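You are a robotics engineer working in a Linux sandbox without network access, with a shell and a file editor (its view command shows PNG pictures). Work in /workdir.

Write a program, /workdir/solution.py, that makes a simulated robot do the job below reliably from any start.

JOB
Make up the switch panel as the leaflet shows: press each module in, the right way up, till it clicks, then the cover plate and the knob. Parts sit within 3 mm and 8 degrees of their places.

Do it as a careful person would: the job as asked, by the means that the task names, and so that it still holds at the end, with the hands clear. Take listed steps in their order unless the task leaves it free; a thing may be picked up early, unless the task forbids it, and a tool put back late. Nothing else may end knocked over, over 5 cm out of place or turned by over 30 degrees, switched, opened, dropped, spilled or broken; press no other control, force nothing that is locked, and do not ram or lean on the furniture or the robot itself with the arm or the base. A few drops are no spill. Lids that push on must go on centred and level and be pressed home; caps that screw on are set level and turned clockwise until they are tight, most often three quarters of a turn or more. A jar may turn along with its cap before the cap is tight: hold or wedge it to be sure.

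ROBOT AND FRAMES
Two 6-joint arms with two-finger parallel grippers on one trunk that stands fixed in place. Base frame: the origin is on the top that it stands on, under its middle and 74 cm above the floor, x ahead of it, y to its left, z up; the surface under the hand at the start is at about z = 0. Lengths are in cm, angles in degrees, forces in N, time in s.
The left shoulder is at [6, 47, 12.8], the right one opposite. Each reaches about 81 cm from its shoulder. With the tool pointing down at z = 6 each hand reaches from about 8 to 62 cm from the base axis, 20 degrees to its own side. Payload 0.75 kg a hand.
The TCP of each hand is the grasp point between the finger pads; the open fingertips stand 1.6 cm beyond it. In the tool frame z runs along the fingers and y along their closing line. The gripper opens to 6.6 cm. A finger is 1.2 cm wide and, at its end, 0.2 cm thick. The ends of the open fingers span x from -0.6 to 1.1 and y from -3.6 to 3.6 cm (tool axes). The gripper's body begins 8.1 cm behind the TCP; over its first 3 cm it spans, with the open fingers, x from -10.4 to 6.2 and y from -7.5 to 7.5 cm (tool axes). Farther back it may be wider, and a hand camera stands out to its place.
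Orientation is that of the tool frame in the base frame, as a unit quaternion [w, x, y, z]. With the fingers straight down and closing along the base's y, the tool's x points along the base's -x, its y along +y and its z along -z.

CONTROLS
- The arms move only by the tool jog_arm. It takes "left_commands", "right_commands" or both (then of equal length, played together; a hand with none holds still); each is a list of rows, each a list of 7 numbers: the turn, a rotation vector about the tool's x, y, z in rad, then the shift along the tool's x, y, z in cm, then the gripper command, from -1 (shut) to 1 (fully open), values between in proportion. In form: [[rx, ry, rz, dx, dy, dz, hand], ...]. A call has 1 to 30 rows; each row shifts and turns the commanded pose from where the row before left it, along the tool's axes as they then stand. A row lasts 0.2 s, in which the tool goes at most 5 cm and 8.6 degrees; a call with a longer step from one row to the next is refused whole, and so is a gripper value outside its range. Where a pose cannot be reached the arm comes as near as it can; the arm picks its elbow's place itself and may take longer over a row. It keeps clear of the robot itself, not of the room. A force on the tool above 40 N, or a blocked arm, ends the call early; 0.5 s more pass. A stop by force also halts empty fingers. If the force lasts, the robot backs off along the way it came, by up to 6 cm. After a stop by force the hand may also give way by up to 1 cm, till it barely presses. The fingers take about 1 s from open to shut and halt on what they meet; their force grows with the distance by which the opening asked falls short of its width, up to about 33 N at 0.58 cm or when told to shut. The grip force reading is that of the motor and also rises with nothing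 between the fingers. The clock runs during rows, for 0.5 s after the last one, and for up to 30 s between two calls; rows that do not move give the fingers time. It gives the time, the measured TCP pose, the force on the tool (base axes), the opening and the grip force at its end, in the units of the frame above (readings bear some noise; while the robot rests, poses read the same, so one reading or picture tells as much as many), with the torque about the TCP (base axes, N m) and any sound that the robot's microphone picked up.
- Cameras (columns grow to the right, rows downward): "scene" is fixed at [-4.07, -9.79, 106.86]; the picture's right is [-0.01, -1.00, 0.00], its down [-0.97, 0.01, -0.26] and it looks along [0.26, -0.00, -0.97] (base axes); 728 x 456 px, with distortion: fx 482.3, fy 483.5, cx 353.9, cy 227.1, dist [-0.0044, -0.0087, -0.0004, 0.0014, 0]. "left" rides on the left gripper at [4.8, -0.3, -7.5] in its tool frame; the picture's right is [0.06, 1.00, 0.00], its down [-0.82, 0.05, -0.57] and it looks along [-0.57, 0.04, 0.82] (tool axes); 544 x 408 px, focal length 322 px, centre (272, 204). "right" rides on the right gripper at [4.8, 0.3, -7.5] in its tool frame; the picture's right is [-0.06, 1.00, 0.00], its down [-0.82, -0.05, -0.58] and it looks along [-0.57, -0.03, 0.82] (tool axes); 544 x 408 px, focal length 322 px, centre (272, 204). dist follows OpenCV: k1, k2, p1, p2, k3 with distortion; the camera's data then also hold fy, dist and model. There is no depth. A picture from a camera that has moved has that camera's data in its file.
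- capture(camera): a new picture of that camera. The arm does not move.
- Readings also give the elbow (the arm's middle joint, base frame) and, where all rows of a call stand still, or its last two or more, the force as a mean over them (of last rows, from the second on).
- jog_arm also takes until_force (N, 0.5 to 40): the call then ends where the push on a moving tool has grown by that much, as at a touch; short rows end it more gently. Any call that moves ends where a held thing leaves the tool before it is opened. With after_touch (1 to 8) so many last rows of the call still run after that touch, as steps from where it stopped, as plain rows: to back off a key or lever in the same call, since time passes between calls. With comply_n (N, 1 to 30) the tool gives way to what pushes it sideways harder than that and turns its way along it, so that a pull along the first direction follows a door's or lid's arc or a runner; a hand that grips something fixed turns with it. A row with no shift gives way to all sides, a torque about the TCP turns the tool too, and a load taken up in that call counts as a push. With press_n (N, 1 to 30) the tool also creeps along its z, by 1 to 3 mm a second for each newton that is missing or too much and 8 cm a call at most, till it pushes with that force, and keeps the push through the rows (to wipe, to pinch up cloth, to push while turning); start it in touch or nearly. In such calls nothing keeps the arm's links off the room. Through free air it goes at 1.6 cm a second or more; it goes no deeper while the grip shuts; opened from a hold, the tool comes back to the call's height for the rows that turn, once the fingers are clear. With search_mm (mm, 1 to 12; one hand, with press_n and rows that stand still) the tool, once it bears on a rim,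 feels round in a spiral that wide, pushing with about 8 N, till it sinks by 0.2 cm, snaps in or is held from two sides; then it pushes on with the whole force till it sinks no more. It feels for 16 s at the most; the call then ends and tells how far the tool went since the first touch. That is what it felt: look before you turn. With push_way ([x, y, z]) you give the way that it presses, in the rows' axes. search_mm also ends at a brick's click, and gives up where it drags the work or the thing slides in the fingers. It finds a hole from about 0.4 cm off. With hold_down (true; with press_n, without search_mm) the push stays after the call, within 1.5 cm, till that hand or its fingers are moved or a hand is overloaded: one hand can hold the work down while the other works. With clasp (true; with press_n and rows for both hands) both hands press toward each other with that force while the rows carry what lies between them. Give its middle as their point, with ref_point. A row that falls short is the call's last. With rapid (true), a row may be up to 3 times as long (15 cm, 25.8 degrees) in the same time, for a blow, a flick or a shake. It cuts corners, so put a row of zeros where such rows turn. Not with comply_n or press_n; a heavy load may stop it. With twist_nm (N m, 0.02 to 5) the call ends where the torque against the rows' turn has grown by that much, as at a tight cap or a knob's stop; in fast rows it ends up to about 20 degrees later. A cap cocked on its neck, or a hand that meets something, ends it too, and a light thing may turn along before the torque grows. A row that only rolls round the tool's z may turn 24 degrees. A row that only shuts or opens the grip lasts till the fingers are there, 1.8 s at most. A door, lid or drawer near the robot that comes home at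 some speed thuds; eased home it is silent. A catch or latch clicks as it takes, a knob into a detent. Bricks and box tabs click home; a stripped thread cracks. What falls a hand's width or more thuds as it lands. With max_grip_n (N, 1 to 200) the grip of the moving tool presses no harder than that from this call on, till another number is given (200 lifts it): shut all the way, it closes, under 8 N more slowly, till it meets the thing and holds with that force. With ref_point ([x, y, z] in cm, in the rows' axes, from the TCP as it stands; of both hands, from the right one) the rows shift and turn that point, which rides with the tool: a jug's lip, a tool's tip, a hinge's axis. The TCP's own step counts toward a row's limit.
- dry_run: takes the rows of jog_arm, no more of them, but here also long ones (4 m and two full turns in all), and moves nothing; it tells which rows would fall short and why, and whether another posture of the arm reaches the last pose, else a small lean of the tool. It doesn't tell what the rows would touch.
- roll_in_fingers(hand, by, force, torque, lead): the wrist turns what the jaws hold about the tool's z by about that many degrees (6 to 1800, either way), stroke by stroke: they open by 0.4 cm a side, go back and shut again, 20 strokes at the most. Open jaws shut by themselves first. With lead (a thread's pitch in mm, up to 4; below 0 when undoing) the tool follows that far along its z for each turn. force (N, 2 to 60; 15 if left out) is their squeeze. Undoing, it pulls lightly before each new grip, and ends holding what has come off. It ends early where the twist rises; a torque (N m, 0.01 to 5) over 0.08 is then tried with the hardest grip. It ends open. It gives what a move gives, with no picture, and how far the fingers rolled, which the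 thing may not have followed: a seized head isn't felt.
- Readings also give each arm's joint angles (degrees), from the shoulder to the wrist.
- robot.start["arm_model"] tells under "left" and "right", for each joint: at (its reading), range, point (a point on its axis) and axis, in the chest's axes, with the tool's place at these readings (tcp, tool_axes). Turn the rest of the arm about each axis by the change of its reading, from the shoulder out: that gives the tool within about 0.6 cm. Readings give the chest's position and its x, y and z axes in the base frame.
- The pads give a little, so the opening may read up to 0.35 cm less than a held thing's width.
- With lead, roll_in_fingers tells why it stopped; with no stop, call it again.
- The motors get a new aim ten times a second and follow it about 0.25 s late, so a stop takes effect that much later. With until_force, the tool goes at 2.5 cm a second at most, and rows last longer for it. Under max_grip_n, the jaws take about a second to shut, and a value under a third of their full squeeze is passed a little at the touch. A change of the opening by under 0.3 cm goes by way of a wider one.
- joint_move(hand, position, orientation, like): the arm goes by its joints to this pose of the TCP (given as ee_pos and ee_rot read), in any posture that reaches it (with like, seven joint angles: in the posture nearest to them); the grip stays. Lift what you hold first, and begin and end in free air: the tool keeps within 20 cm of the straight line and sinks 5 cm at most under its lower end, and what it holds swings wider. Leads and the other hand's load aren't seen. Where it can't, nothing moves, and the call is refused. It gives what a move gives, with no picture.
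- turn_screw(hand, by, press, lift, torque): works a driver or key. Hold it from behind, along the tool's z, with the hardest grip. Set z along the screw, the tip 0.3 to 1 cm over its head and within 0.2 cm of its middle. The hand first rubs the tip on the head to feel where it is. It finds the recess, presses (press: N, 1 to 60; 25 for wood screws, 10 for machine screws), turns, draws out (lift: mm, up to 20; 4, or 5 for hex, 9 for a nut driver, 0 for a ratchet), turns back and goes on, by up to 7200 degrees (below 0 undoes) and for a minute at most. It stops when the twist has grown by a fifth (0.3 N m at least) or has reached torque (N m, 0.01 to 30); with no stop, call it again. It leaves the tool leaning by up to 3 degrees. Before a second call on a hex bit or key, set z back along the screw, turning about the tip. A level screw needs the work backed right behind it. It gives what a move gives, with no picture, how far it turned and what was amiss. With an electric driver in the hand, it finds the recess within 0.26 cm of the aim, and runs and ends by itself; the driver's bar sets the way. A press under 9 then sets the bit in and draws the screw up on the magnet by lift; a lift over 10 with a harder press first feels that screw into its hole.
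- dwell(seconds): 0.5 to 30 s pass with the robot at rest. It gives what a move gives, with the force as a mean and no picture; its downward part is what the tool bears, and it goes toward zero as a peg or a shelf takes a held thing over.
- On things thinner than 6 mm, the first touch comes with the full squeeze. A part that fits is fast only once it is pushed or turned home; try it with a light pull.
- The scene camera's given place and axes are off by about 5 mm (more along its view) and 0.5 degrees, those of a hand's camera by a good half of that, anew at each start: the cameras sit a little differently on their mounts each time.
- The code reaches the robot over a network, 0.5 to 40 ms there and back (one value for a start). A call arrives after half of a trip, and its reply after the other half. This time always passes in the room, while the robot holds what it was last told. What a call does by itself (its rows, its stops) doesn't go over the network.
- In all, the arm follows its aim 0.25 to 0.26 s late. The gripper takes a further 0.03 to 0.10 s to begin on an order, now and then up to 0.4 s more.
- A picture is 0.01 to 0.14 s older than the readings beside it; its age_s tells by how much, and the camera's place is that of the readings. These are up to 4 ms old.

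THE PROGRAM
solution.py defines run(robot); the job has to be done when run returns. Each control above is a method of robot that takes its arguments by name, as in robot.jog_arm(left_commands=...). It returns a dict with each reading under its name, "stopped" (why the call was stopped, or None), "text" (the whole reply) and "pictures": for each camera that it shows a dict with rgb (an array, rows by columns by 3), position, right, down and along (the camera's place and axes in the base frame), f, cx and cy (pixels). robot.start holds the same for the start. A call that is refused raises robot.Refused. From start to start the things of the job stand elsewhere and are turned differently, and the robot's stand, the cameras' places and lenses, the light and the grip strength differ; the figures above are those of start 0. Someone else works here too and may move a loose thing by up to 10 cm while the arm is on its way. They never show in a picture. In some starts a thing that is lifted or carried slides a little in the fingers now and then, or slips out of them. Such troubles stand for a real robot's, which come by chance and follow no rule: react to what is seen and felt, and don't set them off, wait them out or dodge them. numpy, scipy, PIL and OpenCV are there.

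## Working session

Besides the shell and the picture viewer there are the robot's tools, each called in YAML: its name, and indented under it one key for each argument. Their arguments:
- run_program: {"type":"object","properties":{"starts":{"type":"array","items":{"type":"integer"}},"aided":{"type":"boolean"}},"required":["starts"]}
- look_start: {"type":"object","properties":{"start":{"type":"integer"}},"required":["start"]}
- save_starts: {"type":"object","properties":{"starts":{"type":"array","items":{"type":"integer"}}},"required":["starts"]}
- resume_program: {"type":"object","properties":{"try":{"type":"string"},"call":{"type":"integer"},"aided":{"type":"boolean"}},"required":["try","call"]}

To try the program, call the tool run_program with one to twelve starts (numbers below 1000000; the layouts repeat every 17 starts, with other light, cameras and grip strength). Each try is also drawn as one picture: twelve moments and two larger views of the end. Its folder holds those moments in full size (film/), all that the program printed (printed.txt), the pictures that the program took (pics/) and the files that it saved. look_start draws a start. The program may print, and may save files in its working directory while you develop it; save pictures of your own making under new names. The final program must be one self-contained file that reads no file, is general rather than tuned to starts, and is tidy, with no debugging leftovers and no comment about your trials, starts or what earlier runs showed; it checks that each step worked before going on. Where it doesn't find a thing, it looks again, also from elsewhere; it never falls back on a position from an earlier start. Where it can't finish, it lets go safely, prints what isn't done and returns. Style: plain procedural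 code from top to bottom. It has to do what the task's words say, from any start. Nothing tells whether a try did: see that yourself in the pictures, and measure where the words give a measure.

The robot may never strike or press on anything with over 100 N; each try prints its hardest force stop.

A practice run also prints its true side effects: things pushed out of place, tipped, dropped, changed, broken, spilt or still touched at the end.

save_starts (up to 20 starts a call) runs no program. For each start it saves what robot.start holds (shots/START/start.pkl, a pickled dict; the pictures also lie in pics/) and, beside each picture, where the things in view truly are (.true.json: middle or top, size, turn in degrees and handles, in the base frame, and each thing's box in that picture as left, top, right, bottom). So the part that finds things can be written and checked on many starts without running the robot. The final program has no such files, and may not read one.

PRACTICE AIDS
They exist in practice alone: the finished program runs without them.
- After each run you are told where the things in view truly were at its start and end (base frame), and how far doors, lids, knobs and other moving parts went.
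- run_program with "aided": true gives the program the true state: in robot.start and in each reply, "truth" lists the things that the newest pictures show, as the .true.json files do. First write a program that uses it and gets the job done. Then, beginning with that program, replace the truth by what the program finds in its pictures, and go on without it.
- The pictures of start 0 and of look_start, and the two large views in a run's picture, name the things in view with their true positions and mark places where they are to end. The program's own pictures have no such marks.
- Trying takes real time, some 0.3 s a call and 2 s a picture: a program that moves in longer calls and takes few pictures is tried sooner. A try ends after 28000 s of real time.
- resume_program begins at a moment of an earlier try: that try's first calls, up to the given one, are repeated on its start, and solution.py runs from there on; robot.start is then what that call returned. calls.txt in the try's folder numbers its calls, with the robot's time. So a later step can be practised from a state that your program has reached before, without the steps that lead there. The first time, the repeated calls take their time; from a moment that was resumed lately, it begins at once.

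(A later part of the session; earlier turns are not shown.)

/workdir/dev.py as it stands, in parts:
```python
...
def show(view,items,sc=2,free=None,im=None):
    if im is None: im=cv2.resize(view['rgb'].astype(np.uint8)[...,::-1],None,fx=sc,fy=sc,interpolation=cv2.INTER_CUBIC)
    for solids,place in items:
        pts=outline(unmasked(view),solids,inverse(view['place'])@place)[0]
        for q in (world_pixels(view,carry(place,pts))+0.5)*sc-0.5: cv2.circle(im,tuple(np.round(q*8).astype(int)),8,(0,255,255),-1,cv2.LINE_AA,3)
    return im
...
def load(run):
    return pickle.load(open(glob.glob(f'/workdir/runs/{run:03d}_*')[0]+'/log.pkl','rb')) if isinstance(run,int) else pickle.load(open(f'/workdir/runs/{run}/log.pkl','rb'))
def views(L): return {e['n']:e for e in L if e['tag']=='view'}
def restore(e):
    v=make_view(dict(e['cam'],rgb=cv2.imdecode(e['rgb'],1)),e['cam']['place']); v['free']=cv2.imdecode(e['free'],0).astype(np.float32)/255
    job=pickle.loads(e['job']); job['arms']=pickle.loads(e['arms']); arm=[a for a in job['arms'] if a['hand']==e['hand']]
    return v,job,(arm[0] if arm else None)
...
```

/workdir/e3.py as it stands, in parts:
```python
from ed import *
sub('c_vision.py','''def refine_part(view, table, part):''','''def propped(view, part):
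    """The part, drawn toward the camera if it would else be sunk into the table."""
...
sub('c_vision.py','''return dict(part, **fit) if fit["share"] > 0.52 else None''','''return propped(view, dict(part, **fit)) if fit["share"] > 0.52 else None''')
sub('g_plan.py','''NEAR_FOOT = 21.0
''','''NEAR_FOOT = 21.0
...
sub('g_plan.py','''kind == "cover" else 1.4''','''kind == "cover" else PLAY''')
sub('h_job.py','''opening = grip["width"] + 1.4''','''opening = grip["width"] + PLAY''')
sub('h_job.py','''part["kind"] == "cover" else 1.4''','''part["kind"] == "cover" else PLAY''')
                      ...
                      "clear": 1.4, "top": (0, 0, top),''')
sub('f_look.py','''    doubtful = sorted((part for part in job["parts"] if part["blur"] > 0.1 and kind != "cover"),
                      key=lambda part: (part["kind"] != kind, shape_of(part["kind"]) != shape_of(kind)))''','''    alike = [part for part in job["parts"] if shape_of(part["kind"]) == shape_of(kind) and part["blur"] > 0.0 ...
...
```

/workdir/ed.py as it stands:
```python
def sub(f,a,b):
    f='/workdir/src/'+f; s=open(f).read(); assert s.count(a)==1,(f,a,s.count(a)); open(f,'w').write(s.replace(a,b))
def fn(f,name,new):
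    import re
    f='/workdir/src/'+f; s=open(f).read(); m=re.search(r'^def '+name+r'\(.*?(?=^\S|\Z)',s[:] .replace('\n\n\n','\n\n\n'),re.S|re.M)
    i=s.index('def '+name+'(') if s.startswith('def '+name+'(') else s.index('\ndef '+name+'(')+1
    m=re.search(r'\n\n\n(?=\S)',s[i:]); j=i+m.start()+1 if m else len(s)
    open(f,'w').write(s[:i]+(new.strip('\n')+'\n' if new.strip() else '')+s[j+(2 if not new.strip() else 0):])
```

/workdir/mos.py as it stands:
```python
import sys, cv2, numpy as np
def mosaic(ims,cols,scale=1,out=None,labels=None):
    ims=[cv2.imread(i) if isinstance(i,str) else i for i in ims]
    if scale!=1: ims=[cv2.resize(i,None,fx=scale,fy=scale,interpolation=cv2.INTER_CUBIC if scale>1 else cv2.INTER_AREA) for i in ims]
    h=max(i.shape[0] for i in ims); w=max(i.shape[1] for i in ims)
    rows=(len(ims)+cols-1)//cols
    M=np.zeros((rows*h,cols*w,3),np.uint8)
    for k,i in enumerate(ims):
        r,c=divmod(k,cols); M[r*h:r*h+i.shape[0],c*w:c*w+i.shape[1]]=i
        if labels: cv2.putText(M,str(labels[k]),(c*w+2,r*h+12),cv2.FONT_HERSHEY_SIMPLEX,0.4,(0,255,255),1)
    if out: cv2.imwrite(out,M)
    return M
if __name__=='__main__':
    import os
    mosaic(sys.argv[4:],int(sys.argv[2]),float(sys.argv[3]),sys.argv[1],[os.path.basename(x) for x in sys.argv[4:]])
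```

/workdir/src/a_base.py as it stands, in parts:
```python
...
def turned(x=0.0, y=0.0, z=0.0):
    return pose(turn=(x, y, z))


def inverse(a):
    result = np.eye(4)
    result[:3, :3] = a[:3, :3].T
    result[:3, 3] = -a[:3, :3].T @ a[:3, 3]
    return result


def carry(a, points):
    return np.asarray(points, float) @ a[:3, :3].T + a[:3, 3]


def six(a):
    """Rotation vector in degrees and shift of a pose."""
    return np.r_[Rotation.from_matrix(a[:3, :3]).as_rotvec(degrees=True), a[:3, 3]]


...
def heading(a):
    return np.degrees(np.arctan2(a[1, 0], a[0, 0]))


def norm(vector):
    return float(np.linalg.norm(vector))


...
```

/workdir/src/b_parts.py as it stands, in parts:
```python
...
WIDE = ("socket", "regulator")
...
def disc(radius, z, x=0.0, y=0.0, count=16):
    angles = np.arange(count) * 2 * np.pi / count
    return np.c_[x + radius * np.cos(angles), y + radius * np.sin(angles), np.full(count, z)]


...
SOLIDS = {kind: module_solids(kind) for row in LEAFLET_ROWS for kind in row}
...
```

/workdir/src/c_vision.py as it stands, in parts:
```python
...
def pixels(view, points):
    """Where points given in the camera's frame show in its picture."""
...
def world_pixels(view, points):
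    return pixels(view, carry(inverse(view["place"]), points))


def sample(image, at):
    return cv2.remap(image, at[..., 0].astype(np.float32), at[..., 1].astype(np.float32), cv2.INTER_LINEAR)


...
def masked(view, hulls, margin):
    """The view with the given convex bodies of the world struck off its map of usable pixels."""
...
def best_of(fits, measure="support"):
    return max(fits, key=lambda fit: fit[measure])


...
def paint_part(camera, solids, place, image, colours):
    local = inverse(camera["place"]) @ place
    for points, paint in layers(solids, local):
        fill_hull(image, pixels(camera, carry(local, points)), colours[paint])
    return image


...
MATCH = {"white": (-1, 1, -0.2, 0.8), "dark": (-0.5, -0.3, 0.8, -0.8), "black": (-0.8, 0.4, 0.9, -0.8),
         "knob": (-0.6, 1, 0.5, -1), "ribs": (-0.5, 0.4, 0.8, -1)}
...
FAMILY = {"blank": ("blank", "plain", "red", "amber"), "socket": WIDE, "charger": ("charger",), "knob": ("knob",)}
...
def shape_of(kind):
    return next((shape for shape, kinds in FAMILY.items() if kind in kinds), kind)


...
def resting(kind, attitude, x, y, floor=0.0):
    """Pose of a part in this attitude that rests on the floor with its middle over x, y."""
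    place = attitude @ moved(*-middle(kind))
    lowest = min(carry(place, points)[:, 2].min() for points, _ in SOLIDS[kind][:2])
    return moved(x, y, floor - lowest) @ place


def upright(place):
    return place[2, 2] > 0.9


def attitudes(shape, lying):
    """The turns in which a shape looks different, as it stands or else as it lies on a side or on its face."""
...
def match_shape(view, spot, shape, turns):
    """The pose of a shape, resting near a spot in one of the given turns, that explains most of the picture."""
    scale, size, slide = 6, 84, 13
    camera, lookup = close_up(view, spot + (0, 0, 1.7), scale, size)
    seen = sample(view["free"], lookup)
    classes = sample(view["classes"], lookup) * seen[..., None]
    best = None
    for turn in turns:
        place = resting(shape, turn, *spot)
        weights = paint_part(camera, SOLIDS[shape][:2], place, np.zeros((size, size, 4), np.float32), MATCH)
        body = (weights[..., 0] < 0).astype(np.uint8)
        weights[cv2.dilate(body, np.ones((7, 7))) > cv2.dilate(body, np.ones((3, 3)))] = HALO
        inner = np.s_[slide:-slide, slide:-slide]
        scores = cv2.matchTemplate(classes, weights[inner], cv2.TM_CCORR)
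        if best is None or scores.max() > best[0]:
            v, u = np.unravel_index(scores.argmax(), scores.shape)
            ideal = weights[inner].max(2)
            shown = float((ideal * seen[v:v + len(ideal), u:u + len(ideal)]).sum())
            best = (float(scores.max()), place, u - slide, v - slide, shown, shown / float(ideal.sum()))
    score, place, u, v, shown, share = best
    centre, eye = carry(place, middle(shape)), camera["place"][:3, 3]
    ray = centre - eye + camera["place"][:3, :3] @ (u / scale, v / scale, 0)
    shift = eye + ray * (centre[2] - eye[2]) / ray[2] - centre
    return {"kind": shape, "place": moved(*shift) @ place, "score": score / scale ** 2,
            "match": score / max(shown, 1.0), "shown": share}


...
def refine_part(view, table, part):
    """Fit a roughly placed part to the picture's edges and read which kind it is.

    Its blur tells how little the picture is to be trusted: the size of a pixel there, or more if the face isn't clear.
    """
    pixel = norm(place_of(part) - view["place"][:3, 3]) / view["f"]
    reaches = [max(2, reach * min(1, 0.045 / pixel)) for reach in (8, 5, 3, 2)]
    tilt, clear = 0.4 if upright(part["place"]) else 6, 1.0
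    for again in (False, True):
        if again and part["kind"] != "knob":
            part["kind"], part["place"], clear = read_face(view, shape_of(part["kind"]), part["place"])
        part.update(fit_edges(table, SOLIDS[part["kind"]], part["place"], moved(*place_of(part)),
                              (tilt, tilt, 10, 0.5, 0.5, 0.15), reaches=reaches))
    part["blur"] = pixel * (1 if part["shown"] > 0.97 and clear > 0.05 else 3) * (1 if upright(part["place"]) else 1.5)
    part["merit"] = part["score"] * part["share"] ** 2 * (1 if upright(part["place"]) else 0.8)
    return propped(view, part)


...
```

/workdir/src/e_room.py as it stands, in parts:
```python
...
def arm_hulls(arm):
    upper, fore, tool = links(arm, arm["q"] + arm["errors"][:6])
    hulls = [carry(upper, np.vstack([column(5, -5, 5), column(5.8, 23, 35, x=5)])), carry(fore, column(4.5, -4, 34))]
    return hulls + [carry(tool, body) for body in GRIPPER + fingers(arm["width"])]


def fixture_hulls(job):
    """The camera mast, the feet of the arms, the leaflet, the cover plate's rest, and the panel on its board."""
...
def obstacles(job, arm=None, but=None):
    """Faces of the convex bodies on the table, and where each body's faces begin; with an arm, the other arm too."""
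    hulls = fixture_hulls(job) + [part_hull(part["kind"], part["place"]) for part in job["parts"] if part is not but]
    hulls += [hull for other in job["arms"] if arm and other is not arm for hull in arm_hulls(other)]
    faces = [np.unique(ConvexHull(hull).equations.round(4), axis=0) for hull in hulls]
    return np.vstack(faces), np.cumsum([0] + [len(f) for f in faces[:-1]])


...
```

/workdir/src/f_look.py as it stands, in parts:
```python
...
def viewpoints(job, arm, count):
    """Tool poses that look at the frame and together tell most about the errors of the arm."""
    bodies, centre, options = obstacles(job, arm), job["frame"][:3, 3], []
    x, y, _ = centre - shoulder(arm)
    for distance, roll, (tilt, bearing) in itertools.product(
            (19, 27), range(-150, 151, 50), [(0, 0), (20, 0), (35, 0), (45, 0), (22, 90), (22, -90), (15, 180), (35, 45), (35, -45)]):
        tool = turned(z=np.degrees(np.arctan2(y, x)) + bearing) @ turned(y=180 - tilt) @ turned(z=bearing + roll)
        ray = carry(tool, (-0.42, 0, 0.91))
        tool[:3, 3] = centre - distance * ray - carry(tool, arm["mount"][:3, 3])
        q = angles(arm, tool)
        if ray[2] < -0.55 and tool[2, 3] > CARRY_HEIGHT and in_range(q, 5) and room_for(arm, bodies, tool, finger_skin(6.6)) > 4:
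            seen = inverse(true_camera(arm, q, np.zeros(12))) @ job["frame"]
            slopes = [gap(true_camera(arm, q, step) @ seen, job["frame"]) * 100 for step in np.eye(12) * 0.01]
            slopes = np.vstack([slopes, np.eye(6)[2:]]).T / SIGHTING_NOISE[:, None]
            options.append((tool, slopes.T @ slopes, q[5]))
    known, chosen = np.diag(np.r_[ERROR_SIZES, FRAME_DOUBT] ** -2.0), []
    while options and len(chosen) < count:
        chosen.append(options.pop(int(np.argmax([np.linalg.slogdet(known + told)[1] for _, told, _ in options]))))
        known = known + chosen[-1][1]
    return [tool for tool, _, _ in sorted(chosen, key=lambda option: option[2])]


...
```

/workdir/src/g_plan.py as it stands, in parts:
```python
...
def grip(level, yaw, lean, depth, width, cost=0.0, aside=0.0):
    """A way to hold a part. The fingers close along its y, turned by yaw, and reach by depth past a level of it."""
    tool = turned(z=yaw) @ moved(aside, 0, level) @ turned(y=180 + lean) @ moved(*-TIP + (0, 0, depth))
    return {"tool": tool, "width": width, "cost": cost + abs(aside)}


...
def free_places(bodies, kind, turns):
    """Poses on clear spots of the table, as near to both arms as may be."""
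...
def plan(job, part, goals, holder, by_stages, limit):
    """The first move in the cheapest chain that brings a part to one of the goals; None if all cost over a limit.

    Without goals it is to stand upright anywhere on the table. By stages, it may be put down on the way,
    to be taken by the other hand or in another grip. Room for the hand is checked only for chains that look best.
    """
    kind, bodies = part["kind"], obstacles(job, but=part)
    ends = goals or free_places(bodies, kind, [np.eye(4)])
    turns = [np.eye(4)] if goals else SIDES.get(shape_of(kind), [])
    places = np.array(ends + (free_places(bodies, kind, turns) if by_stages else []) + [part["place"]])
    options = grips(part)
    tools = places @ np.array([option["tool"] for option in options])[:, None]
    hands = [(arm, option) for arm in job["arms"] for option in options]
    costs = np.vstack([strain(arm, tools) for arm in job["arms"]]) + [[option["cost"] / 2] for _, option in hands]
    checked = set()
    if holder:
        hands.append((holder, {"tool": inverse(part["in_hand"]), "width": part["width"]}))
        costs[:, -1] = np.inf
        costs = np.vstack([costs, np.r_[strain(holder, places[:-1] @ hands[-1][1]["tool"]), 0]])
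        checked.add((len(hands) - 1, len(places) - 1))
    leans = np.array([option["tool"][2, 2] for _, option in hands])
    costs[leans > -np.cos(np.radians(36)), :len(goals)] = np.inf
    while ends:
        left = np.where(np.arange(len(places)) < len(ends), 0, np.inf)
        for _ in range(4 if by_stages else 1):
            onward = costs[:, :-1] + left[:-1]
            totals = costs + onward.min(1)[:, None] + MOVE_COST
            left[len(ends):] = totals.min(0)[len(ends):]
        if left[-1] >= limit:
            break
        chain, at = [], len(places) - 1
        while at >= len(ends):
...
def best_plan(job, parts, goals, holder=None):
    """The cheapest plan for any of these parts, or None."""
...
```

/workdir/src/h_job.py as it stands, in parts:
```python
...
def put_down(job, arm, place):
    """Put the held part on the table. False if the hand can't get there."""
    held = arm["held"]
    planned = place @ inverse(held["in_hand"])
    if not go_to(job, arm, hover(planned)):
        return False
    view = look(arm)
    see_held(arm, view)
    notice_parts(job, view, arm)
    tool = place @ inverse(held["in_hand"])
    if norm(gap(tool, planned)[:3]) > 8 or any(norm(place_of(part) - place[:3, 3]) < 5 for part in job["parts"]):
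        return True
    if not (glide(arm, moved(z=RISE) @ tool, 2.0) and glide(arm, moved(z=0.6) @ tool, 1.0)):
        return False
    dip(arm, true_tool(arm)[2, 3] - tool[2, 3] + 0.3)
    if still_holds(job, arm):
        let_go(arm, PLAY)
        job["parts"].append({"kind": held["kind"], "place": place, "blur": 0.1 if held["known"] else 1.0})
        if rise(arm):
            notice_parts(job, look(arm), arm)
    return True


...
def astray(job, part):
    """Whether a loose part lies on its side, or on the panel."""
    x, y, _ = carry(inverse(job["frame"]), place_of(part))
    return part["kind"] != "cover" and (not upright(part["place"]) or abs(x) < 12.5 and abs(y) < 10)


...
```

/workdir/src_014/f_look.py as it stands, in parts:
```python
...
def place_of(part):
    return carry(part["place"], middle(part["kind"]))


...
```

View /workdir/v/a.png

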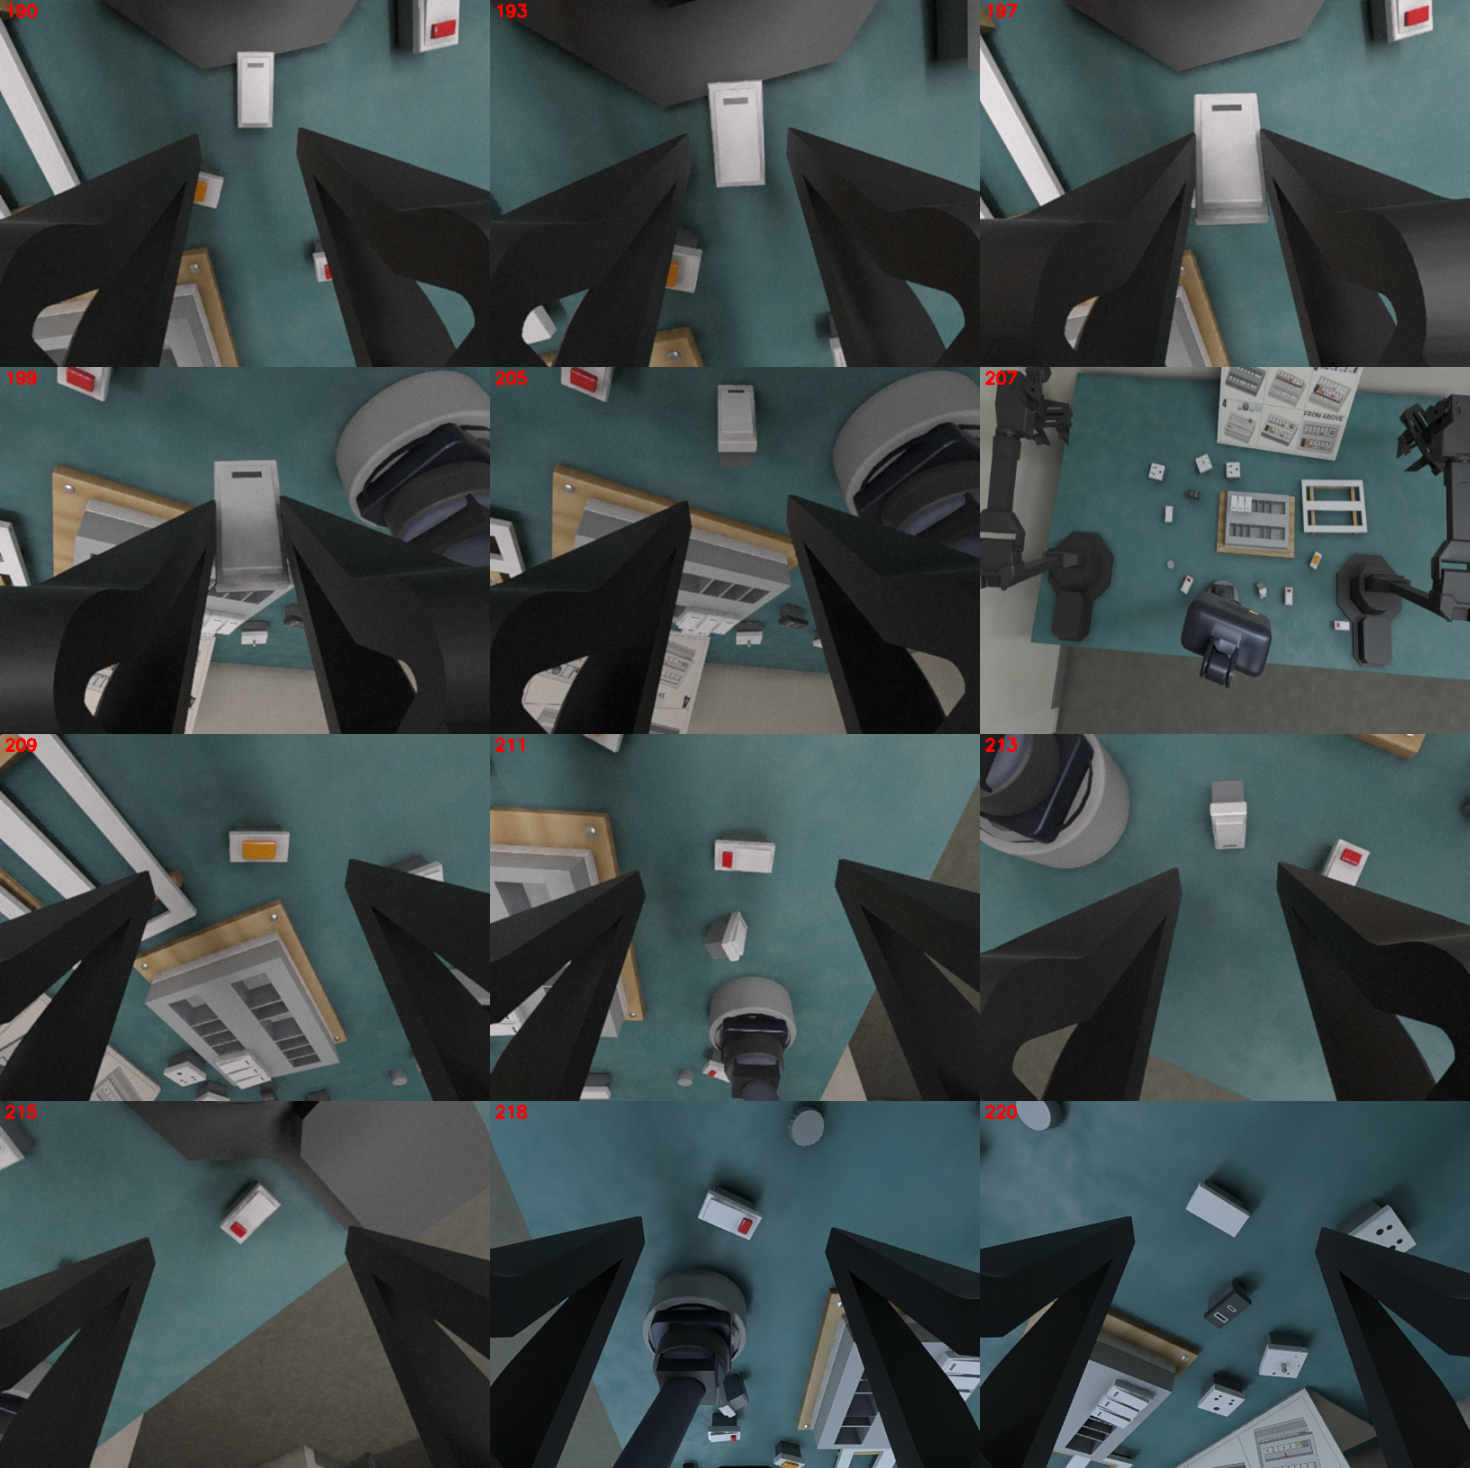

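```bash
cd /workdir && cat > e4.py <<'EOF'
from ed import *
sub('f_look.py','''    bodies, centre, options = obstacles(job, arm), job["frame"][:3, 3], []''','''    bodies, centre, options = obstacles(job), job["frame"][:3, 3], []''')
sub('g_plan.py','''    Without goals it is to stand upright anywhere on the table. By stages, it may be put down on the way,
    to be taken by the other hand or in another grip. Room for the hand is checked only for chains that look best.
    """
    kind, bodies = part["kind"], obstacles(job, but=part)
    ends = goals or free_places(bodies, kind, [np.eye(4)])''','''    Without goals it is to stand anywhere on the table, upright or so that it rights itself. By stages, it may be put down
    on the way, to be taken by the other hand or in another grip. Room for the hand is checked only for chains that look best.
    """
    kind, bodies = part["kind"], obstacles(job, but=part)
    tips = [turned(x=23), turned(x=-23)] + [turned(y=23), turned(y=-23)] * (kind in WIDE + ("knob",))
    ends = goals or free_places(bodies, kind, [np.eye(4)] + tips)''')
sub('g_plan.py','''        left = np.where(np.arange(len(places)) < len(ends), 0, np.inf)''','''        left = np.where(np.arange(len(places)) < len(ends), 50 * (1 - places[:, 2, 2]), np.inf)''')
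sub('h_job.py','''        job["parts"].append({"kind": held["kind"], "place": place, "blur": 0.1 if held["known"] else 1.0})
''','''        job["upset"] |= place[2, 2] < 0.99
        if upright(place):
            place = resting(held["kind"], turned(z=heading(place)), *place_of(dict(held, place=place))[:2])
        job["parts"].append({"kind": held["kind"], "place": place, "blur": 0.1 if held["known"] else 1.0})
''')
EOF
python3 e4.py; cat > t55.py <<'EOF'
exec(open("dev.py").read())
V=views(load('020_start8'))
def allowed(*a): return True
def show_plan(m): 
    print(m and ('%.1f'%m['cost'],m['arm']['hand'],m['grip']['width'],six(m['grip']['tool']@turned(y=180)),six(m['end']),'tilt',np.degrees(np.arccos(m['end'][2,2]))))
v,job,arm=restore(V[199]); t=time.time(); show_plan(best_plan(job,[arm['held']],[],arm)); print(time.time()-t)
for n in (207,209,211,213,215,220,223,1046,1048):
    v,job,arm=restore(V[n]); 
    for p in job['parts']:
        if norm(place_of(p)[:2]-(4,-12))<4:
            print(n,p['kind'],place_of(p),'tilt %.0f'%np.degrees(np.arccos(p['place'][2,2])),p['blur'],p.get('share')); t=time.time()
            if astray(job,p): show_plan(best_plan(job,[p],[])); print(time.time()-t)
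EOF
python3 t55.py
```

```text
('12.8', 'right', 2.2, array([-42.67,  44.35,  81.91,   0.02,   1.06,   3.24]), array([ 13.87,  24.03, 118.11,   3.42, -12.33,   0.63]), 'tilt', np.float64(22.999999999999993))
1.2647690773010254
213 blank [  4.04 -12.29   2.01] tilt 76 0.13044462428229334 0.8504672897196262
('16.5', 'right', 2.2, array([-37.5 , -37.5 , -84.22,  -0.  ,  -0.04,   2.96]), array([ 13.87,  24.03, 118.11,  13.42,   9.67,   0.63]), 'tilt', np.float64(22.999999999999993))
0.7408463954925537
215 blank [  4.08 -12.33   1.5 ] tilt 0 0.06804127631848823 0.7
220 blank [  4.08 -12.33   1.5 ] tilt 0 0.06804127631848823 0.7
223 blank [  4.08 -12.33   1.5 ] tilt 0 0.06804127631848823 0.7
1046 blank [  4.04 -12.62   2.07] tilt 79 0.9753119123860414 0.84375
('17.1', 'right', 2.2, array([-37.5 , -37.5 , -84.22,  -0.  ,  -0.04,   2.96]), array([  8.03,  29.99, 147.38,  19.67,  11.42,   0.63]), 'tilt', np.float64(22.999999999999993))
0.8205223083496094
1048 blank [  4.07 -12.35   1.6 ] tilt 0 0.06887835026250982 0.7647058823529411
```

```bash
cd /workdir && cat > t56.py <<'EOF'
exec(open("dev.py").read())
V=views(load(sys.argv[1])); spot=np.array([float(sys.argv[2]),float(sys.argv[3]),0]); ims=[]
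for n in map(int,sys.argv[4:]):
    v,job,arm=restore(V[n])
    hulls = fixture_hulls(job) + [hull for other in job["arms"] if other is not arm for hull in arm_hulls(other)]
    table=masked(v,hulls,2); print(n,job['upset']); F=[]
    for lying in (False,True):
        for shape in FAMILY:
            p=match_shape(table,spot,shape,attitudes(shape,lying)); s='%s %s score %.1f match %.2f shown %.2f tilt %.0f'%(lying,shape,p['score'],p['match'],p['shown'],np.degrees(np.arccos(p['place'][2,2])))
            if p['match']>0.3:
                p=refine_part(v,table,p); F.append(p); print('  ',s,'->',p['kind'],'share %.2f support %.1f merit %.1f blur %.2f'%(p['share'],p['support'],p['merit'],p['blur']),place_of(p))
    sc=5 if arm else 12
    for p in sorted(F,key=lambda p:-p['merit'])[:3]:
        c=world_pixels(v,place_of(p))*sc; x,y=int(c[0]),int(c[1]); im=show(v,[(SOLIDS[p['kind']],p['place'])],sc)
        im=cv2.copyMakeBorder(im,400,400,400,400,0)[y+400-220:y+400+220,x+400-220:x+400+220].copy(); cv2.putText(im,'%d %s %.1f'%(n,p['kind'],p['merit']),(5,20),0,0.7,(0,0,255),2); ims.append(im)
    ims+=[np.zeros((440,440,3),np.uint8)]*(-len(ims)%3)
mosaic(ims,3,0.8,'v/a.png')
EOF
python3 t56.py 020_start8 4 -12.3 205 207 213 220
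```

```text
205 False
   False blank score 9.1 match 0.74 shown 1.00 tilt 0 -> plain share 0.55 support 4.2 merit 2.8 blur 0.19 [  4.05 -12.38   1.8 ]
   False charger score 4.0 match 0.36 shown 1.00 tilt 0 -> plain share 0.55 support 4.2 merit 1.2 blur 0.19 [  4.05 -12.38   1.79]
   False knob score 3.3 match 0.63 shown 1.00 tilt 0 -> knob share 0.45 support 1.2 merit 0.7 blur 0.06 [  3.48 -12.61   0.88]
   True blank score 9.0 match 0.74 shown 1.00 tilt 77 -> plain share 0.97 support 13.9 merit 6.8 blur 0.09 [  4.13 -12.35   2.06]
   True charger score 3.8 match 0.34 shown 1.00 tilt 77 -> plain share 0.97 support 13.9 merit 2.9 blur 0.09 [  4.13 -12.35   2.05]
   True knob score 1.9 match 0.39 shown 1.00 tilt 90 -> knob share 0.32 support -0.3 merit 0.2 blur 0.10 [  5.74 -11.33   1.17]
207 False
   False blank score 7.6 match 0.61 shown 1.00 tilt 0 -> blank share 0.55 support 3.5 merit 2.3 blur 0.65 [  3.89 -13.16   1.69]
   False knob score 2.9 match 0.56 shown 1.00 tilt 0 -> knob share 0.71 support 4.9 merit 1.5 blur 0.22 [  5.19 -12.41   0.79]
   True blank score 4.4 match 0.42 shown 1.00 tilt 77 -> blank share 0.78 support 6.0 merit 2.2 blur 0.98 [  4.01 -12.6    2.07]
213 True
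   False blank score 9.9 match 0.81 shown 1.00 tilt 0 -> blank share 0.81 support 8.2 merit 6.4 blur 0.07 [  4.07 -12.33   1.5 ]
   False charger score 3.6 match 0.33 shown 1.00 tilt 0 -> blank share 0.79 support 7.8 merit 2.2 blur 0.07 [  4.07 -12.32   1.5 ]
   False knob score 3.2 match 0.63 shown 1.00 tilt 0 -> knob share 0.57 support 2.2 merit 1.1 blur 0.07 [  3.36 -12.68   0.92]
   True blank score 6.9 match 0.62 shown 1.00 tilt 77 -> plain share 0.98 support 13.7 merit 5.3 blur 0.10 [  4.1  -12.31   2.15]
220 True
```

View /workdir/v/a.png

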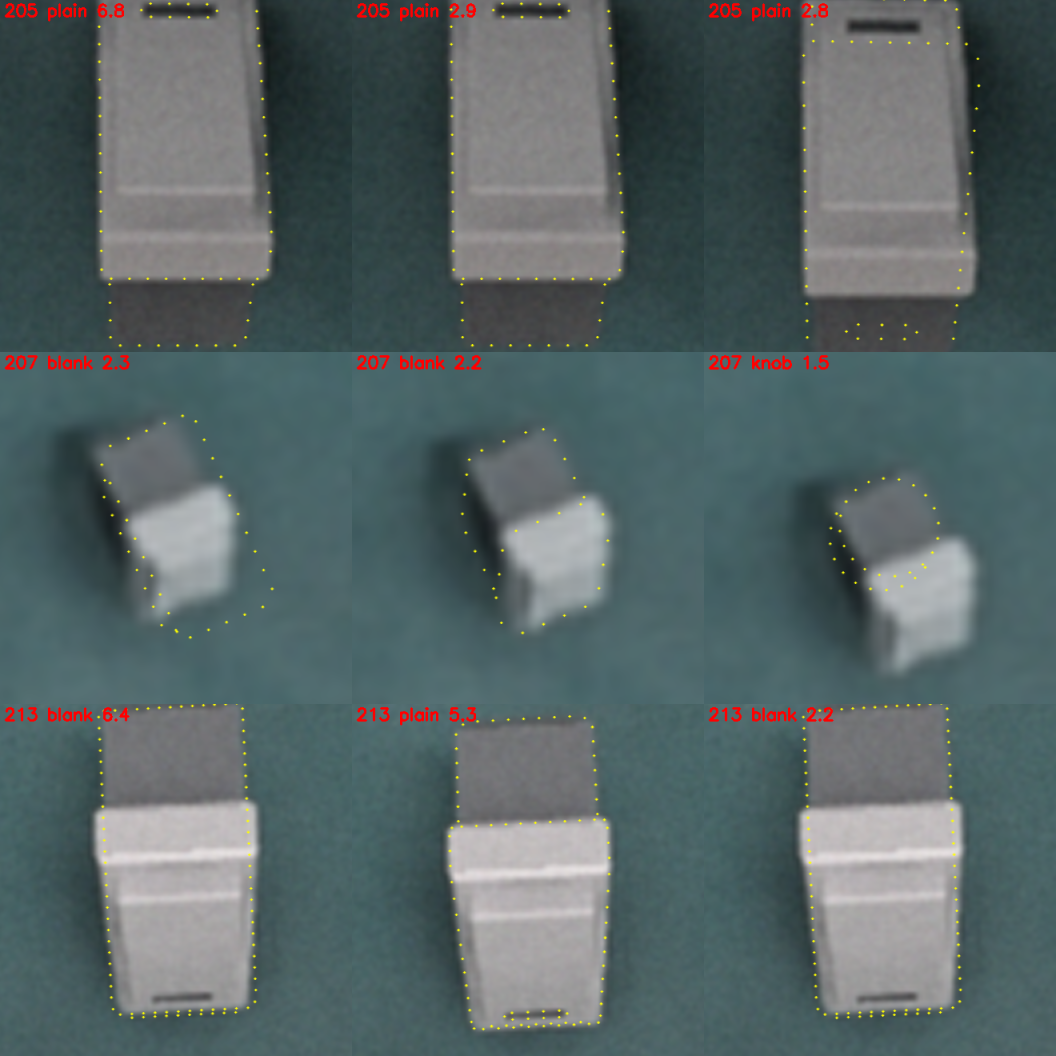

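```bash
cd /workdir && cat t36.py; ls runs | tr '\n' ' '
```

```text
exec(open('dev.py').read())
import collections
def trace(*a): pass
NAME={'plain':'plain','red-l':'red','blank':'blank','fan r':'regulator','black':'charger','amber':'amber','socke':'socket','grey ':'knob'}
UP=bool(__import__("os").environ.get("UP")); C=collections.Counter(); bad=[]; t0=time.time(); nv=0
for run in sys.argv[1:]:
    L=load(run)
    for e in L:
        if e['tag']!='view' or not e['job']: continue
        v,job,arm=restore(e)
        if 'leaflet' not in job or not e['truth'] or arm and (arm['held'] or len(arm['sightings'])<5): continue
        if arm and norm((v['place']-job['frame'])[:2,3])<13 and e['n']>45: continue
        hulls=fixture_hulls(job)+[h for o in job['arms'] if o is not arm for h in arm_hulls(o)]
        if not arm and not job['cover_home']: find_cover(job,v); hulls=fixture_hulls(job)+[h for o in job['arms'] for h in arm_hulls(o)]
        cov=[t for t in e['truth'] if 'cover' in t['name']]
        free=blocked(v,hulls+[part_hull('cover',p['place']) for p in job['parts'] if p['kind']=='cover'],2)
        found=find_parts(v,free,UP); nv+=1; used=set()
        for t in e['truth']:
            if t['name'][:5] not in NAME or t['centre'][2]>3: continue
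            c=np.array(t['centre']); d=norm(c-v['place'][:3,3]); loc=carry(inverse(v['place']),c+disc(2.0,0))
            vis=loc[:,2].min()>3 and sample(free,pixels(v,loc)[None]).min()>0.99
            band='scene' if not arm else 'near' if d<16 else 'mid' if d<27 else 'far'
            m=[p for p in found if norm(place_of(p)-c)<2.8]; kind=NAME[t['name'][:5]]
            if m:
                p=min(m,key=lambda p:norm(place_of(p)-c)); used.add(id(p)); sym={'knob':1,'blank':180,'amber':180}.get(kind,360)
                r='lying' if p['place'][2,2]<0.9 and t['tilt']<20 else 'kind' if p['kind']!=kind else 'yaw' if kind!='knob' and abs((heading(p['place'])-t['yaw']+sym/2)%sym-sym/2)>15 else 'ok'
            else: r='miss'
            if vis or r not in('miss','ok'): 
                C[band,r if vis else 'part-'+r]+=1
                if r!='ok' and vis and band in('near','mid'): bad.append(f"{run}:{e['n']} {band} {kind} {r} {vis} "+(f"{p['kind']} e{p['edges']:.2f} m{p['match']:.2f} b{p['blur']:.2f}" if m else ''))
        for p in found:
            if id(p) not in used: C['scene' if not arm else 'hand','ghost']+=1; bad.append(f"{run}:{e['n']} ghost {p['kind']} {p['place'][:2,3]} e{p['edges']:.2f} m{p['match']:.2f} b{p['blur']:.2f} up{p['place'][2,2]:.1f}")
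print(nv,'views %.2f s each'%((time.time()-t0)/nv)); 
for b in ('near','mid','far','scene','hand'): print(b,{k[1]:n for k,n in C.items() if k[0]==b})
print('\n'.join(bad[:int(__import__('os').environ.get('N',25))]))
002_start16 003_start0 004_start0 005_start1 006_start0 007_start0 008_start0 009_start0 009_start1 010_start2 010_start3 011_start0 011_start3 012_start3 013_start3 014_start10 014_start11 014_start4 014_start5 014_start6 014_start7 014_start8 014_start9 015_start11 017_start8 018_start4 019_start10 019_start5 019_start6 019_start8 020_start11 020_start12 020_start5 020_start8 
```

```bash
cd /workdir && cat > t57.py <<'EOF'
exec(open('dev.py').read())
def trace(*a): pass
NAME={'plain':'plain','red-l':'red','blank':'blank','fan r':'regulator','black':'charger','amber':'amber','socke':'socket','grey ':'knob'}
R=[]; rng=np.random.default_rng(0)
for run in sys.argv[2:]:
    for e in load(run):
        if e['tag']!='view' or not e['job'] or not e['truth']: continue
        ts=[t for t in e['truth'] if t['name'][:5] in NAME and t['centre'][2]<3 and (t['tilt']>30 or rng.random()<0.05)]
        if not ts: continue
        v,job,arm=restore(e)
        if 'leaflet' not in job or arm and (arm['held'] or len(arm['sightings'])<5): continue
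        job.setdefault('rests',[])
        table=masked(v,fixture_hulls(job)+[h for o in job['arms'] if o is not arm for h in arm_hulls(o)],2)
        for t in ts:
            c=np.array(t['centre']); d=norm(c-v['place'][:3,3]); loc=carry(inverse(v['place']),c+disc(2.0,0))
            if not(loc[:,2].min()>3 and sample(table['free'],pixels(v,loc)[None]).min()>0.99) or arm and d>40: continue
            F=[]
            for lying in (False,True):
                rough=[match_shape(table,c*(1,1,0),shape,attitudes(shape,lying)) for shape in FAMILY]
                rough=[p for p in rough if p["match"]>0.3 and p["shown"]>(0.9 if lying else 0.45)]
                F+=[refine_part(v,table,p) for p in rough if p["score"]>0.5*best_of(rough,"score")["score"]]
            R.append(dict(run=run,n=e['n'],scene=not arm,d=d,kind=NAME[t['name'][:5]],t=t,F=F))
pickle.dump(R,open(sys.argv[1],'wb')); print(len(R))
EOF
(OMP_NUM_THREADS=1 python3 t57.py c0.pkl 020_start8 019_start5 019_start6 020_start12 017_start8 018_start4 014_start4 014_start5 014_start6 014_start7 & OMP_NUM_THREADS=1 python3 t57.py c1.pkl 019_start8 019_start10 020_start5 015_start11 014_start8 014_start9 014_start10 014_start11 ; wait) 2>&1 | tail
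cat > t58.py <<'EOF'
exec(open('dev.py').read())
import collections
R=pickle.load(open('c0.pkl','rb'))+pickle.load(open('c1.pkl','rb'))
def ev(name,f):
    C=collections.Counter()
    for r in R:
        if not r['F']: C['none']+=1; continue
        p=max(r['F'],key=lambda p:f(p)*(1 if upright(p['place']) else LY)); tilt=np.degrees(np.arccos(p['place'][2,2]))
        ok=shape_of(p['kind']).replace('charger','blank')==shape_of(r['kind']).replace('charger','blank') and abs(tilt-r['t']['tilt'])<25
        C[('S' if r['scene'] else 'H')+('l' if r['t']['tilt']>30 else 'u')+('+' if ok else '-')]+=1
    print(name,LY,' '.join(f'{k}{v}' for k,v in sorted(C.items())))
for LY in (0.8,0.9):
    ev('cur',lambda p:p['score']*p['share']**2)
    ev('s4',lambda p:p['score']*p['share']**4)
    ev('sup*sqrt',lambda p:p['support']*p['score']**0.5)
    ev('sup*score',lambda p:p['support']*p['score'])
    ev('sup*match',lambda p:p['support']*p['match']**0.5)
    ev('sup',lambda p:p['support'])
EOF
python3 t58.py
```

```text
Traceback (most recent call last):
  File "/workdir/t57.py", line 6, in <module>
    for e in load(run):
             ~~~~^^^^^
  File "<string>", line 13, in load
FileNotFoundError: [Errno 2] No such file or directory: '/workdir/runs/015_start11/log.pkl'
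99Traceback (most recent call last):
  File "/workdir/t58.py", line 3, in <module>
    R=pickle.load(open('c0.pkl','rb'))+pickle.load(open('c1.pkl','rb'))
                                                   ~~~~^^^^^^^^^^^^^^^
FileNotFoundError: [Errno 2] No such file or directory: 'c1.pkl'
```

```bash
cd /workdir && ls runs/*/log.pkl | tr '\n' ' '; sed -i 's/rng.random()<0.05/rng.random()<0.25/' t57.py; (OMP_NUM_THREADS=1 python3 t57.py c0.pkl 020_start8 019_start5 019_start6 020_start12 017_start8 018_start4 & OMP_NUM_THREADS=1 python3 t57.py c1.pkl 019_start8 019_start10 020_start5 014_start8 014_start9 014_start10 014_start11 014_start4 014_start5 014_start6 014_start7; wait) 2>&1 | tail -3; python3 t58.py
```

```text
runs/003_start0/log.pkl runs/004_start0/log.pkl runs/005_start1/log.pkl runs/006_start0/log.pkl runs/007_start0/log.pkl runs/008_start0/log.pkl runs/009_start0/log.pkl runs/009_start1/log.pkl runs/010_start2/log.pkl runs/010_start3/log.pkl runs/011_start0/log.pkl runs/011_start3/log.pkl runs/012_start3/log.pkl runs/013_start3/log.pkl runs/014_start10/log.pkl runs/014_start11/log.pkl runs/014_start4/log.pkl runs/014_start5/log.pkl runs/014_start6/log.pkl runs/014_start7/log.pkl runs/014_start8/log.pkl runs/014_start9/log.pkl runs/017_start8/log.pkl runs/018_start4/log.pkl runs/019_start10/log.pkl runs/019_start5/log.pkl runs/019_start6/log.pkl runs/019_start8/log.pkl runs/020_start11/log.pkl runs/020_start12/log.pkl runs/020_start5/log.pkl runs/020_start8/log.pkl 161
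276
cur 0.8 Hl+27 Hl-7 Hu+256 Hu-5 Sl+6 Sl-8 Su+127 none1
s4 0.8 Hl+29 Hl-5 Hu+256 Hu-5 Sl+7 Sl-7 Su+124 Su-3 none1
sup*sqrt 0.8 Hl+29 Hl-5 Hu+256 Hu-5 Sl+6 Sl-8 Su+127 none1
sup*score 0.8 Hl+27 Hl-7 Hu+257 Hu-4 Sl+5 Sl-9 Su+127 none1
sup*match 0.8 Hl+29 Hl-5 Hu+256 Hu-5 Sl+6 Sl-8 Su+127 none1
sup 0.8 Hl+29 Hl-5 Hu+256 Hu-5 Sl+6 Sl-8 Su+120 Su-7 none1
cur 0.9 Hl+28 Hl-6 Hu+256 Hu-5 Sl+6 Sl-8 Su+127 none1
s4 0.9 Hl+29 Hl-5 Hu+256 Hu-5 Sl+7 Sl-7 Su+122 Su-5 none1
sup*sqrt 0.9 Hl+29 Hl-5 Hu+256 Hu-5 Sl+6 Sl-8 Su+127 none1
sup*score 0.9 Hl+29 Hl-5 Hu+257 Hu-4 Sl+6 Sl-8 Su+127 none1
sup*match 0.9 Hl+29 Hl-5 Hu+256 Hu-5 Sl+6 Sl-8 Su+127 none1
sup 0.9 Hl+29 Hl-5 Hu+256 Hu-5 Sl+6 Sl-8 Su+115 Su-12 none1
```

```bash
cd /workdir && cat >> t58.py <<'EOF'
LY=0.9; f=lambda p:p['support']*p['score']**0.5
for r in R:
    if not r['F']: print('none',r['run'],r['n'],r['kind'],r['t']['tilt']); continue
    p=max(r['F'],key=lambda p:f(p)*(1 if upright(p['place']) else LY)); tl=lambda p:np.degrees(np.arccos(p['place'][2,2]))
    ok=shape_of(p['kind']).replace('charger','blank')==shape_of(r['kind']).replace('charger','blank') and abs(tl(p)-r['t']['tilt'])<25
    if not ok: print(r['run'],r['n'],'S' if r['scene'] else 'd%.0f'%r['d'],r['kind'],r['t']['centre'],r['t']['tilt'],'|',' ; '.join('%s t%.0f sh%.2f su%.1f sc%.1f'%(p['kind'],tl(p),p['share'],p['support'],p['score']) for p in sorted(r['F'],key=lambda p:-f(p))[:3]))
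EOF
python3 t58.py | tail -n +13
```

```text
020_start8 267 d31 plain [3.5, -12.3, 2.1] 77 | knob t87 sh0.56 su1.8 sc1.9 ; knob t0 sh0.51 su1.4 sc2.4
020_start8 433 d37 plain [3.5, -12.3, 2.1] 77 | knob t99 sh0.74 su3.9 sc3.2 ; knob t0 sh0.53 su2.0 sc2.2
020_start8 486 d37 plain [3.5, -12.3, 2.1] 77 | blank t0 sh0.56 su4.2 sc3.6 ; knob t87 sh0.53 su1.7 sc3.1 ; knob t0 sh0.47 su1.3 sc2.3
020_start8 1085 d31 plain [3.5, -12.3, 2.1] 77 | knob t89 sh0.51 su1.4 sc1.8 ; knob t0 sh0.49 su1.2 sc2.4
019_start5 628 d22 red [7.1, -19.7, 1.1] 87 | blank t0 sh0.47 su3.2 sc4.2 ; plain t77 sh0.38 su0.7 sc4.0 ; blank t0 sh0.35 su0.1 sc8.2
020_start12 63 d23 charger [21.6, 31.7, 1.5] 0 | charger t76 sh0.58 su8.1 sc5.3 ; knob t86 sh0.79 su5.5 sc2.7 ; blank t0 sh0.41 su1.5 sc6.1
019_start10 144 d38 knob [11.1, 25.0, 0.8] 0 | red t0 sh0.58 su4.6 sc4.5 ; blank t82 sh0.53 su3.7 sc6.4
014_start10 45 d26 socket [29.5, 13.1, 1.5] 0 | red t0 sh0.60 su5.8 sc8.8 ; socket t0 sh0.44 su3.3 sc15.7 ; knob t94 sh0.45 su0.8 sc1.8
014_start10 142 d32 knob [11.1, 25.0, 0.8] 0 | blank t86 sh0.45 su2.4 sc6.7 ; red t0 sh0.37 su0.6 sc6.0 ; regulator t0 sh0.24 su-4.3 sc6.8
014_start11 94 d39 knob [23.1, 39.4, 0.8] 0 | blank t0 sh0.47 su2.5 sc4.7 ; blank t89 sh0.41 su1.4 sc7.8 ; regulator t0 sh0.29 su-2.3 sc8.5
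none 014_start6 40 plain 0
014_start7 250 S red [11.4, -0.5, 2.1] 77 | plain t0 sh0.64 su5.6 sc6.9
014_start7 278 S red [11.4, -0.5, 2.1] 77 | plain t0 sh0.64 su5.6 sc6.7
014_start7 305 S red [11.4, -0.5, 2.1] 77 | plain t0 sh0.67 su6.1 sc6.8
014_start7 357 S red [11.4, -0.5, 2.1] 77 | plain t0 sh0.62 su5.2 sc6.8
014_start7 383 S red [11.4, -0.5, 2.1] 77 | plain t0 sh0.62 su5.2 sc6.8
014_start7 409 S red [11.4, -0.5, 2.1] 77 | plain t0 sh0.60 su4.8 sc6.8
014_start7 435 S red [11.4, -0.5, 2.1] 77 | plain t0 sh0.69 su6.5 sc6.9
014_start7 451 S red [11.4, -0.5, 2.1] 77 | plain t0 sh0.64 su5.6 sc6.8 ; blank t84 sh0.92 su6.2 sc2.9
```

```bash
cd /workdir && cat > e5.py <<'EOF'
from ed import *
sub('c_vision.py','''        weights = paint_part(camera, SOLIDS[shape][:2], place, np.zeros((size, size, 4), np.float32), MATCH)''','''        colours = MATCH if upright(turn) else dict(MATCH, dark=MATCH["black"])
        weights = paint_part(camera, SOLIDS[shape][:2], place, np.zeros((size, size, 4), np.float32), colours)''')
sub('c_vision.py','''part["score"] * part["share"] ** 2 * (1 if upright(part["place"]) else 0.8)''','''part["support"] * np.sqrt(part["score"]) * (1 if upright(part["place"]) else 0.85)''')
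EOF
python3 e5.py; (OMP_NUM_THREADS=1 python3 t57.py c0.pkl 020_start8 019_start5 019_start6 020_start12 017_start8 018_start4 & OMP_NUM_THREADS=1 python3 t57.py c1.pkl 019_start8 019_start10 020_start5 014_start8 014_start9 014_start10 014_start11 014_start4 014_start5 014_start6 014_start7; wait) 2>&1 | tail -3; python3 t58.py
```

```text
161
276
cur 0.8 Hl+30 Hl-4 Hu+256 Hu-5 Sl+13 Sl-1 Su+126 Su-1 none1
s4 0.8 Hl+30 Hl-4 Hu+256 Hu-5 Sl+14 Su+118 Su-9 none1
sup*sqrt 0.8 Hl+30 Hl-4 Hu+256 Hu-5 Sl+6 Sl-8 Su+127 none1
sup*score 0.8 Hl+30 Hl-4 Hu+257 Hu-4 Sl+6 Sl-8 Su+127 none1
sup*match 0.8 Hl+30 Hl-4 Hu+256 Hu-5 Sl+8 Sl-6 Su+127 none1
sup 0.8 Hl+30 Hl-4 Hu+256 Hu-5 Sl+9 Sl-5 Su+116 Su-11 none1
cur 0.9 Hl+30 Hl-4 Hu+255 Hu-6 Sl+14 Su+126 Su-1 none1
s4 0.9 Hl+30 Hl-4 Hu+255 Hu-6 Sl+14 Su+115 Su-12 none1
sup*sqrt 0.9 Hl+30 Hl-4 Hu+256 Hu-5 Sl+8 Sl-6 Su+127 none1
sup*score 0.9 Hl+30 Hl-4 Hu+257 Hu-4 Sl+6 Sl-8 Su+127 none1
sup*match 0.9 Hl+30 Hl-4 Hu+256 Hu-5 Sl+10 Sl-4 Su+127 none1
sup 0.9 Hl+30 Hl-4 Hu+256 Hu-5 Sl+13 Sl-1 Su+111 Su-16 none1
020_start8 267 d31 plain [3.5, -12.3, 2.1] 77 | knob t87 sh0.56 su1.8 sc1.9 ; knob t0 sh0.51 su1.4 sc2.4
020_start8 433 d37 plain [3.5, -12.3, 2.1] 77 | knob t99 sh0.74 su3.9 sc3.2 ; knob t0 sh0.53 su2.0 sc2.2
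020_start8 486 d37 plain [3.5, -12.3, 2.1] 77 | blank t0 sh0.56 su4.2 sc3.6 ; knob t87 sh0.53 su1.7 sc3.1 ; knob t0 sh0.47 su1.3 sc2.3
020_start8 1085 d31 plain [3.5, -12.3, 2.1] 77 | knob t89 sh0.51 su1.4 sc1.8 ; knob t0 sh0.49 su1.2 sc2.4
020_start12 63 d23 charger [21.6, 31.7, 1.5] 0 | charger t175 sh0.84 su8.3 sc6.1 ; blank t178 sh0.71 su8.7 sc5.1 ; blank t0 sh0.41 su1.5 sc6.1
019_start10 144 d38 knob [11.1, 25.0, 0.8] 0 | red t0 sh0.58 su4.6 sc4.5 ; blank t92 sh0.34 su-0.1 sc6.7
014_start10 45 d26 socket [29.5, 13.1, 1.5] 0 | red t0 sh0.60 su5.8 sc8.8 ; socket t0 sh0.44 su3.3 sc15.7 ; blank t85 sh0.48 su2.5 sc5.3
014_start10 142 d32 knob [11.1, 25.0, 0.8] 0 | red t0 sh0.37 su0.6 sc6.0 ; plain t92 sh0.28 su-1.9 sc7.2 ; plain t86 sh0.26 su-2.5 sc4.8
014_start11 94 d39 knob [23.1, 39.4, 0.8] 0 | blank t0 sh0.47 su2.5 sc4.7 ; blank t89 sh0.43 su1.6 sc8.5 ; charger t82 sh0.39 su0.6 sc4.9
none 014_start6 40 plain 0
014_start7 250 S red [11.4, -0.5, 2.1] 77 | plain t0 sh0.64 su5.6 sc6.9 ; charger t88 sh0.82 su7.4 sc3.3 ; blank t80 sh0.79 su5.4 sc5.8
014_start7 278 S red [11.4, -0.5, 2.1] 77 | blank t80 sh0.83 su6.1 sc5.8 ; plain t0 sh0.64 su5.6 sc6.7 ; charger t88 sh0.76 su6.5 sc3.3
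014_start7 305 S red [11.4, -0.5, 2.1] 77 | plain t0 sh0.67 su6.1 sc6.8 ; blank t80 sh0.86 su6.2 sc5.8 ; charger t88 sh0.82 su7.4 sc3.3
014_start7 409 S red [11.4, -0.5, 2.1] 77 | blank t81 sh0.80 su5.6 sc5.8 ; charger t88 sh0.82 su7.4 sc3.3 ; plain t0 sh0.60 su4.8 sc6.8
014_start7 435 S red [11.4, -0.5, 2.1] 77 | plain t0 sh0.69 su6.5 sc6.9 ; blank t80 sh0.83 su6.1 sc5.8 ; charger t88 sh0.76 su6.5 sc3.3
014_start7 451 S red [11.4, -0.5, 2.1] 77 | plain t0 sh0.64 su5.6 sc6.8 ; blank t80 sh0.80 su5.6 sc5.9 ; charger t88 sh0.79 su7.0 sc3.3
```

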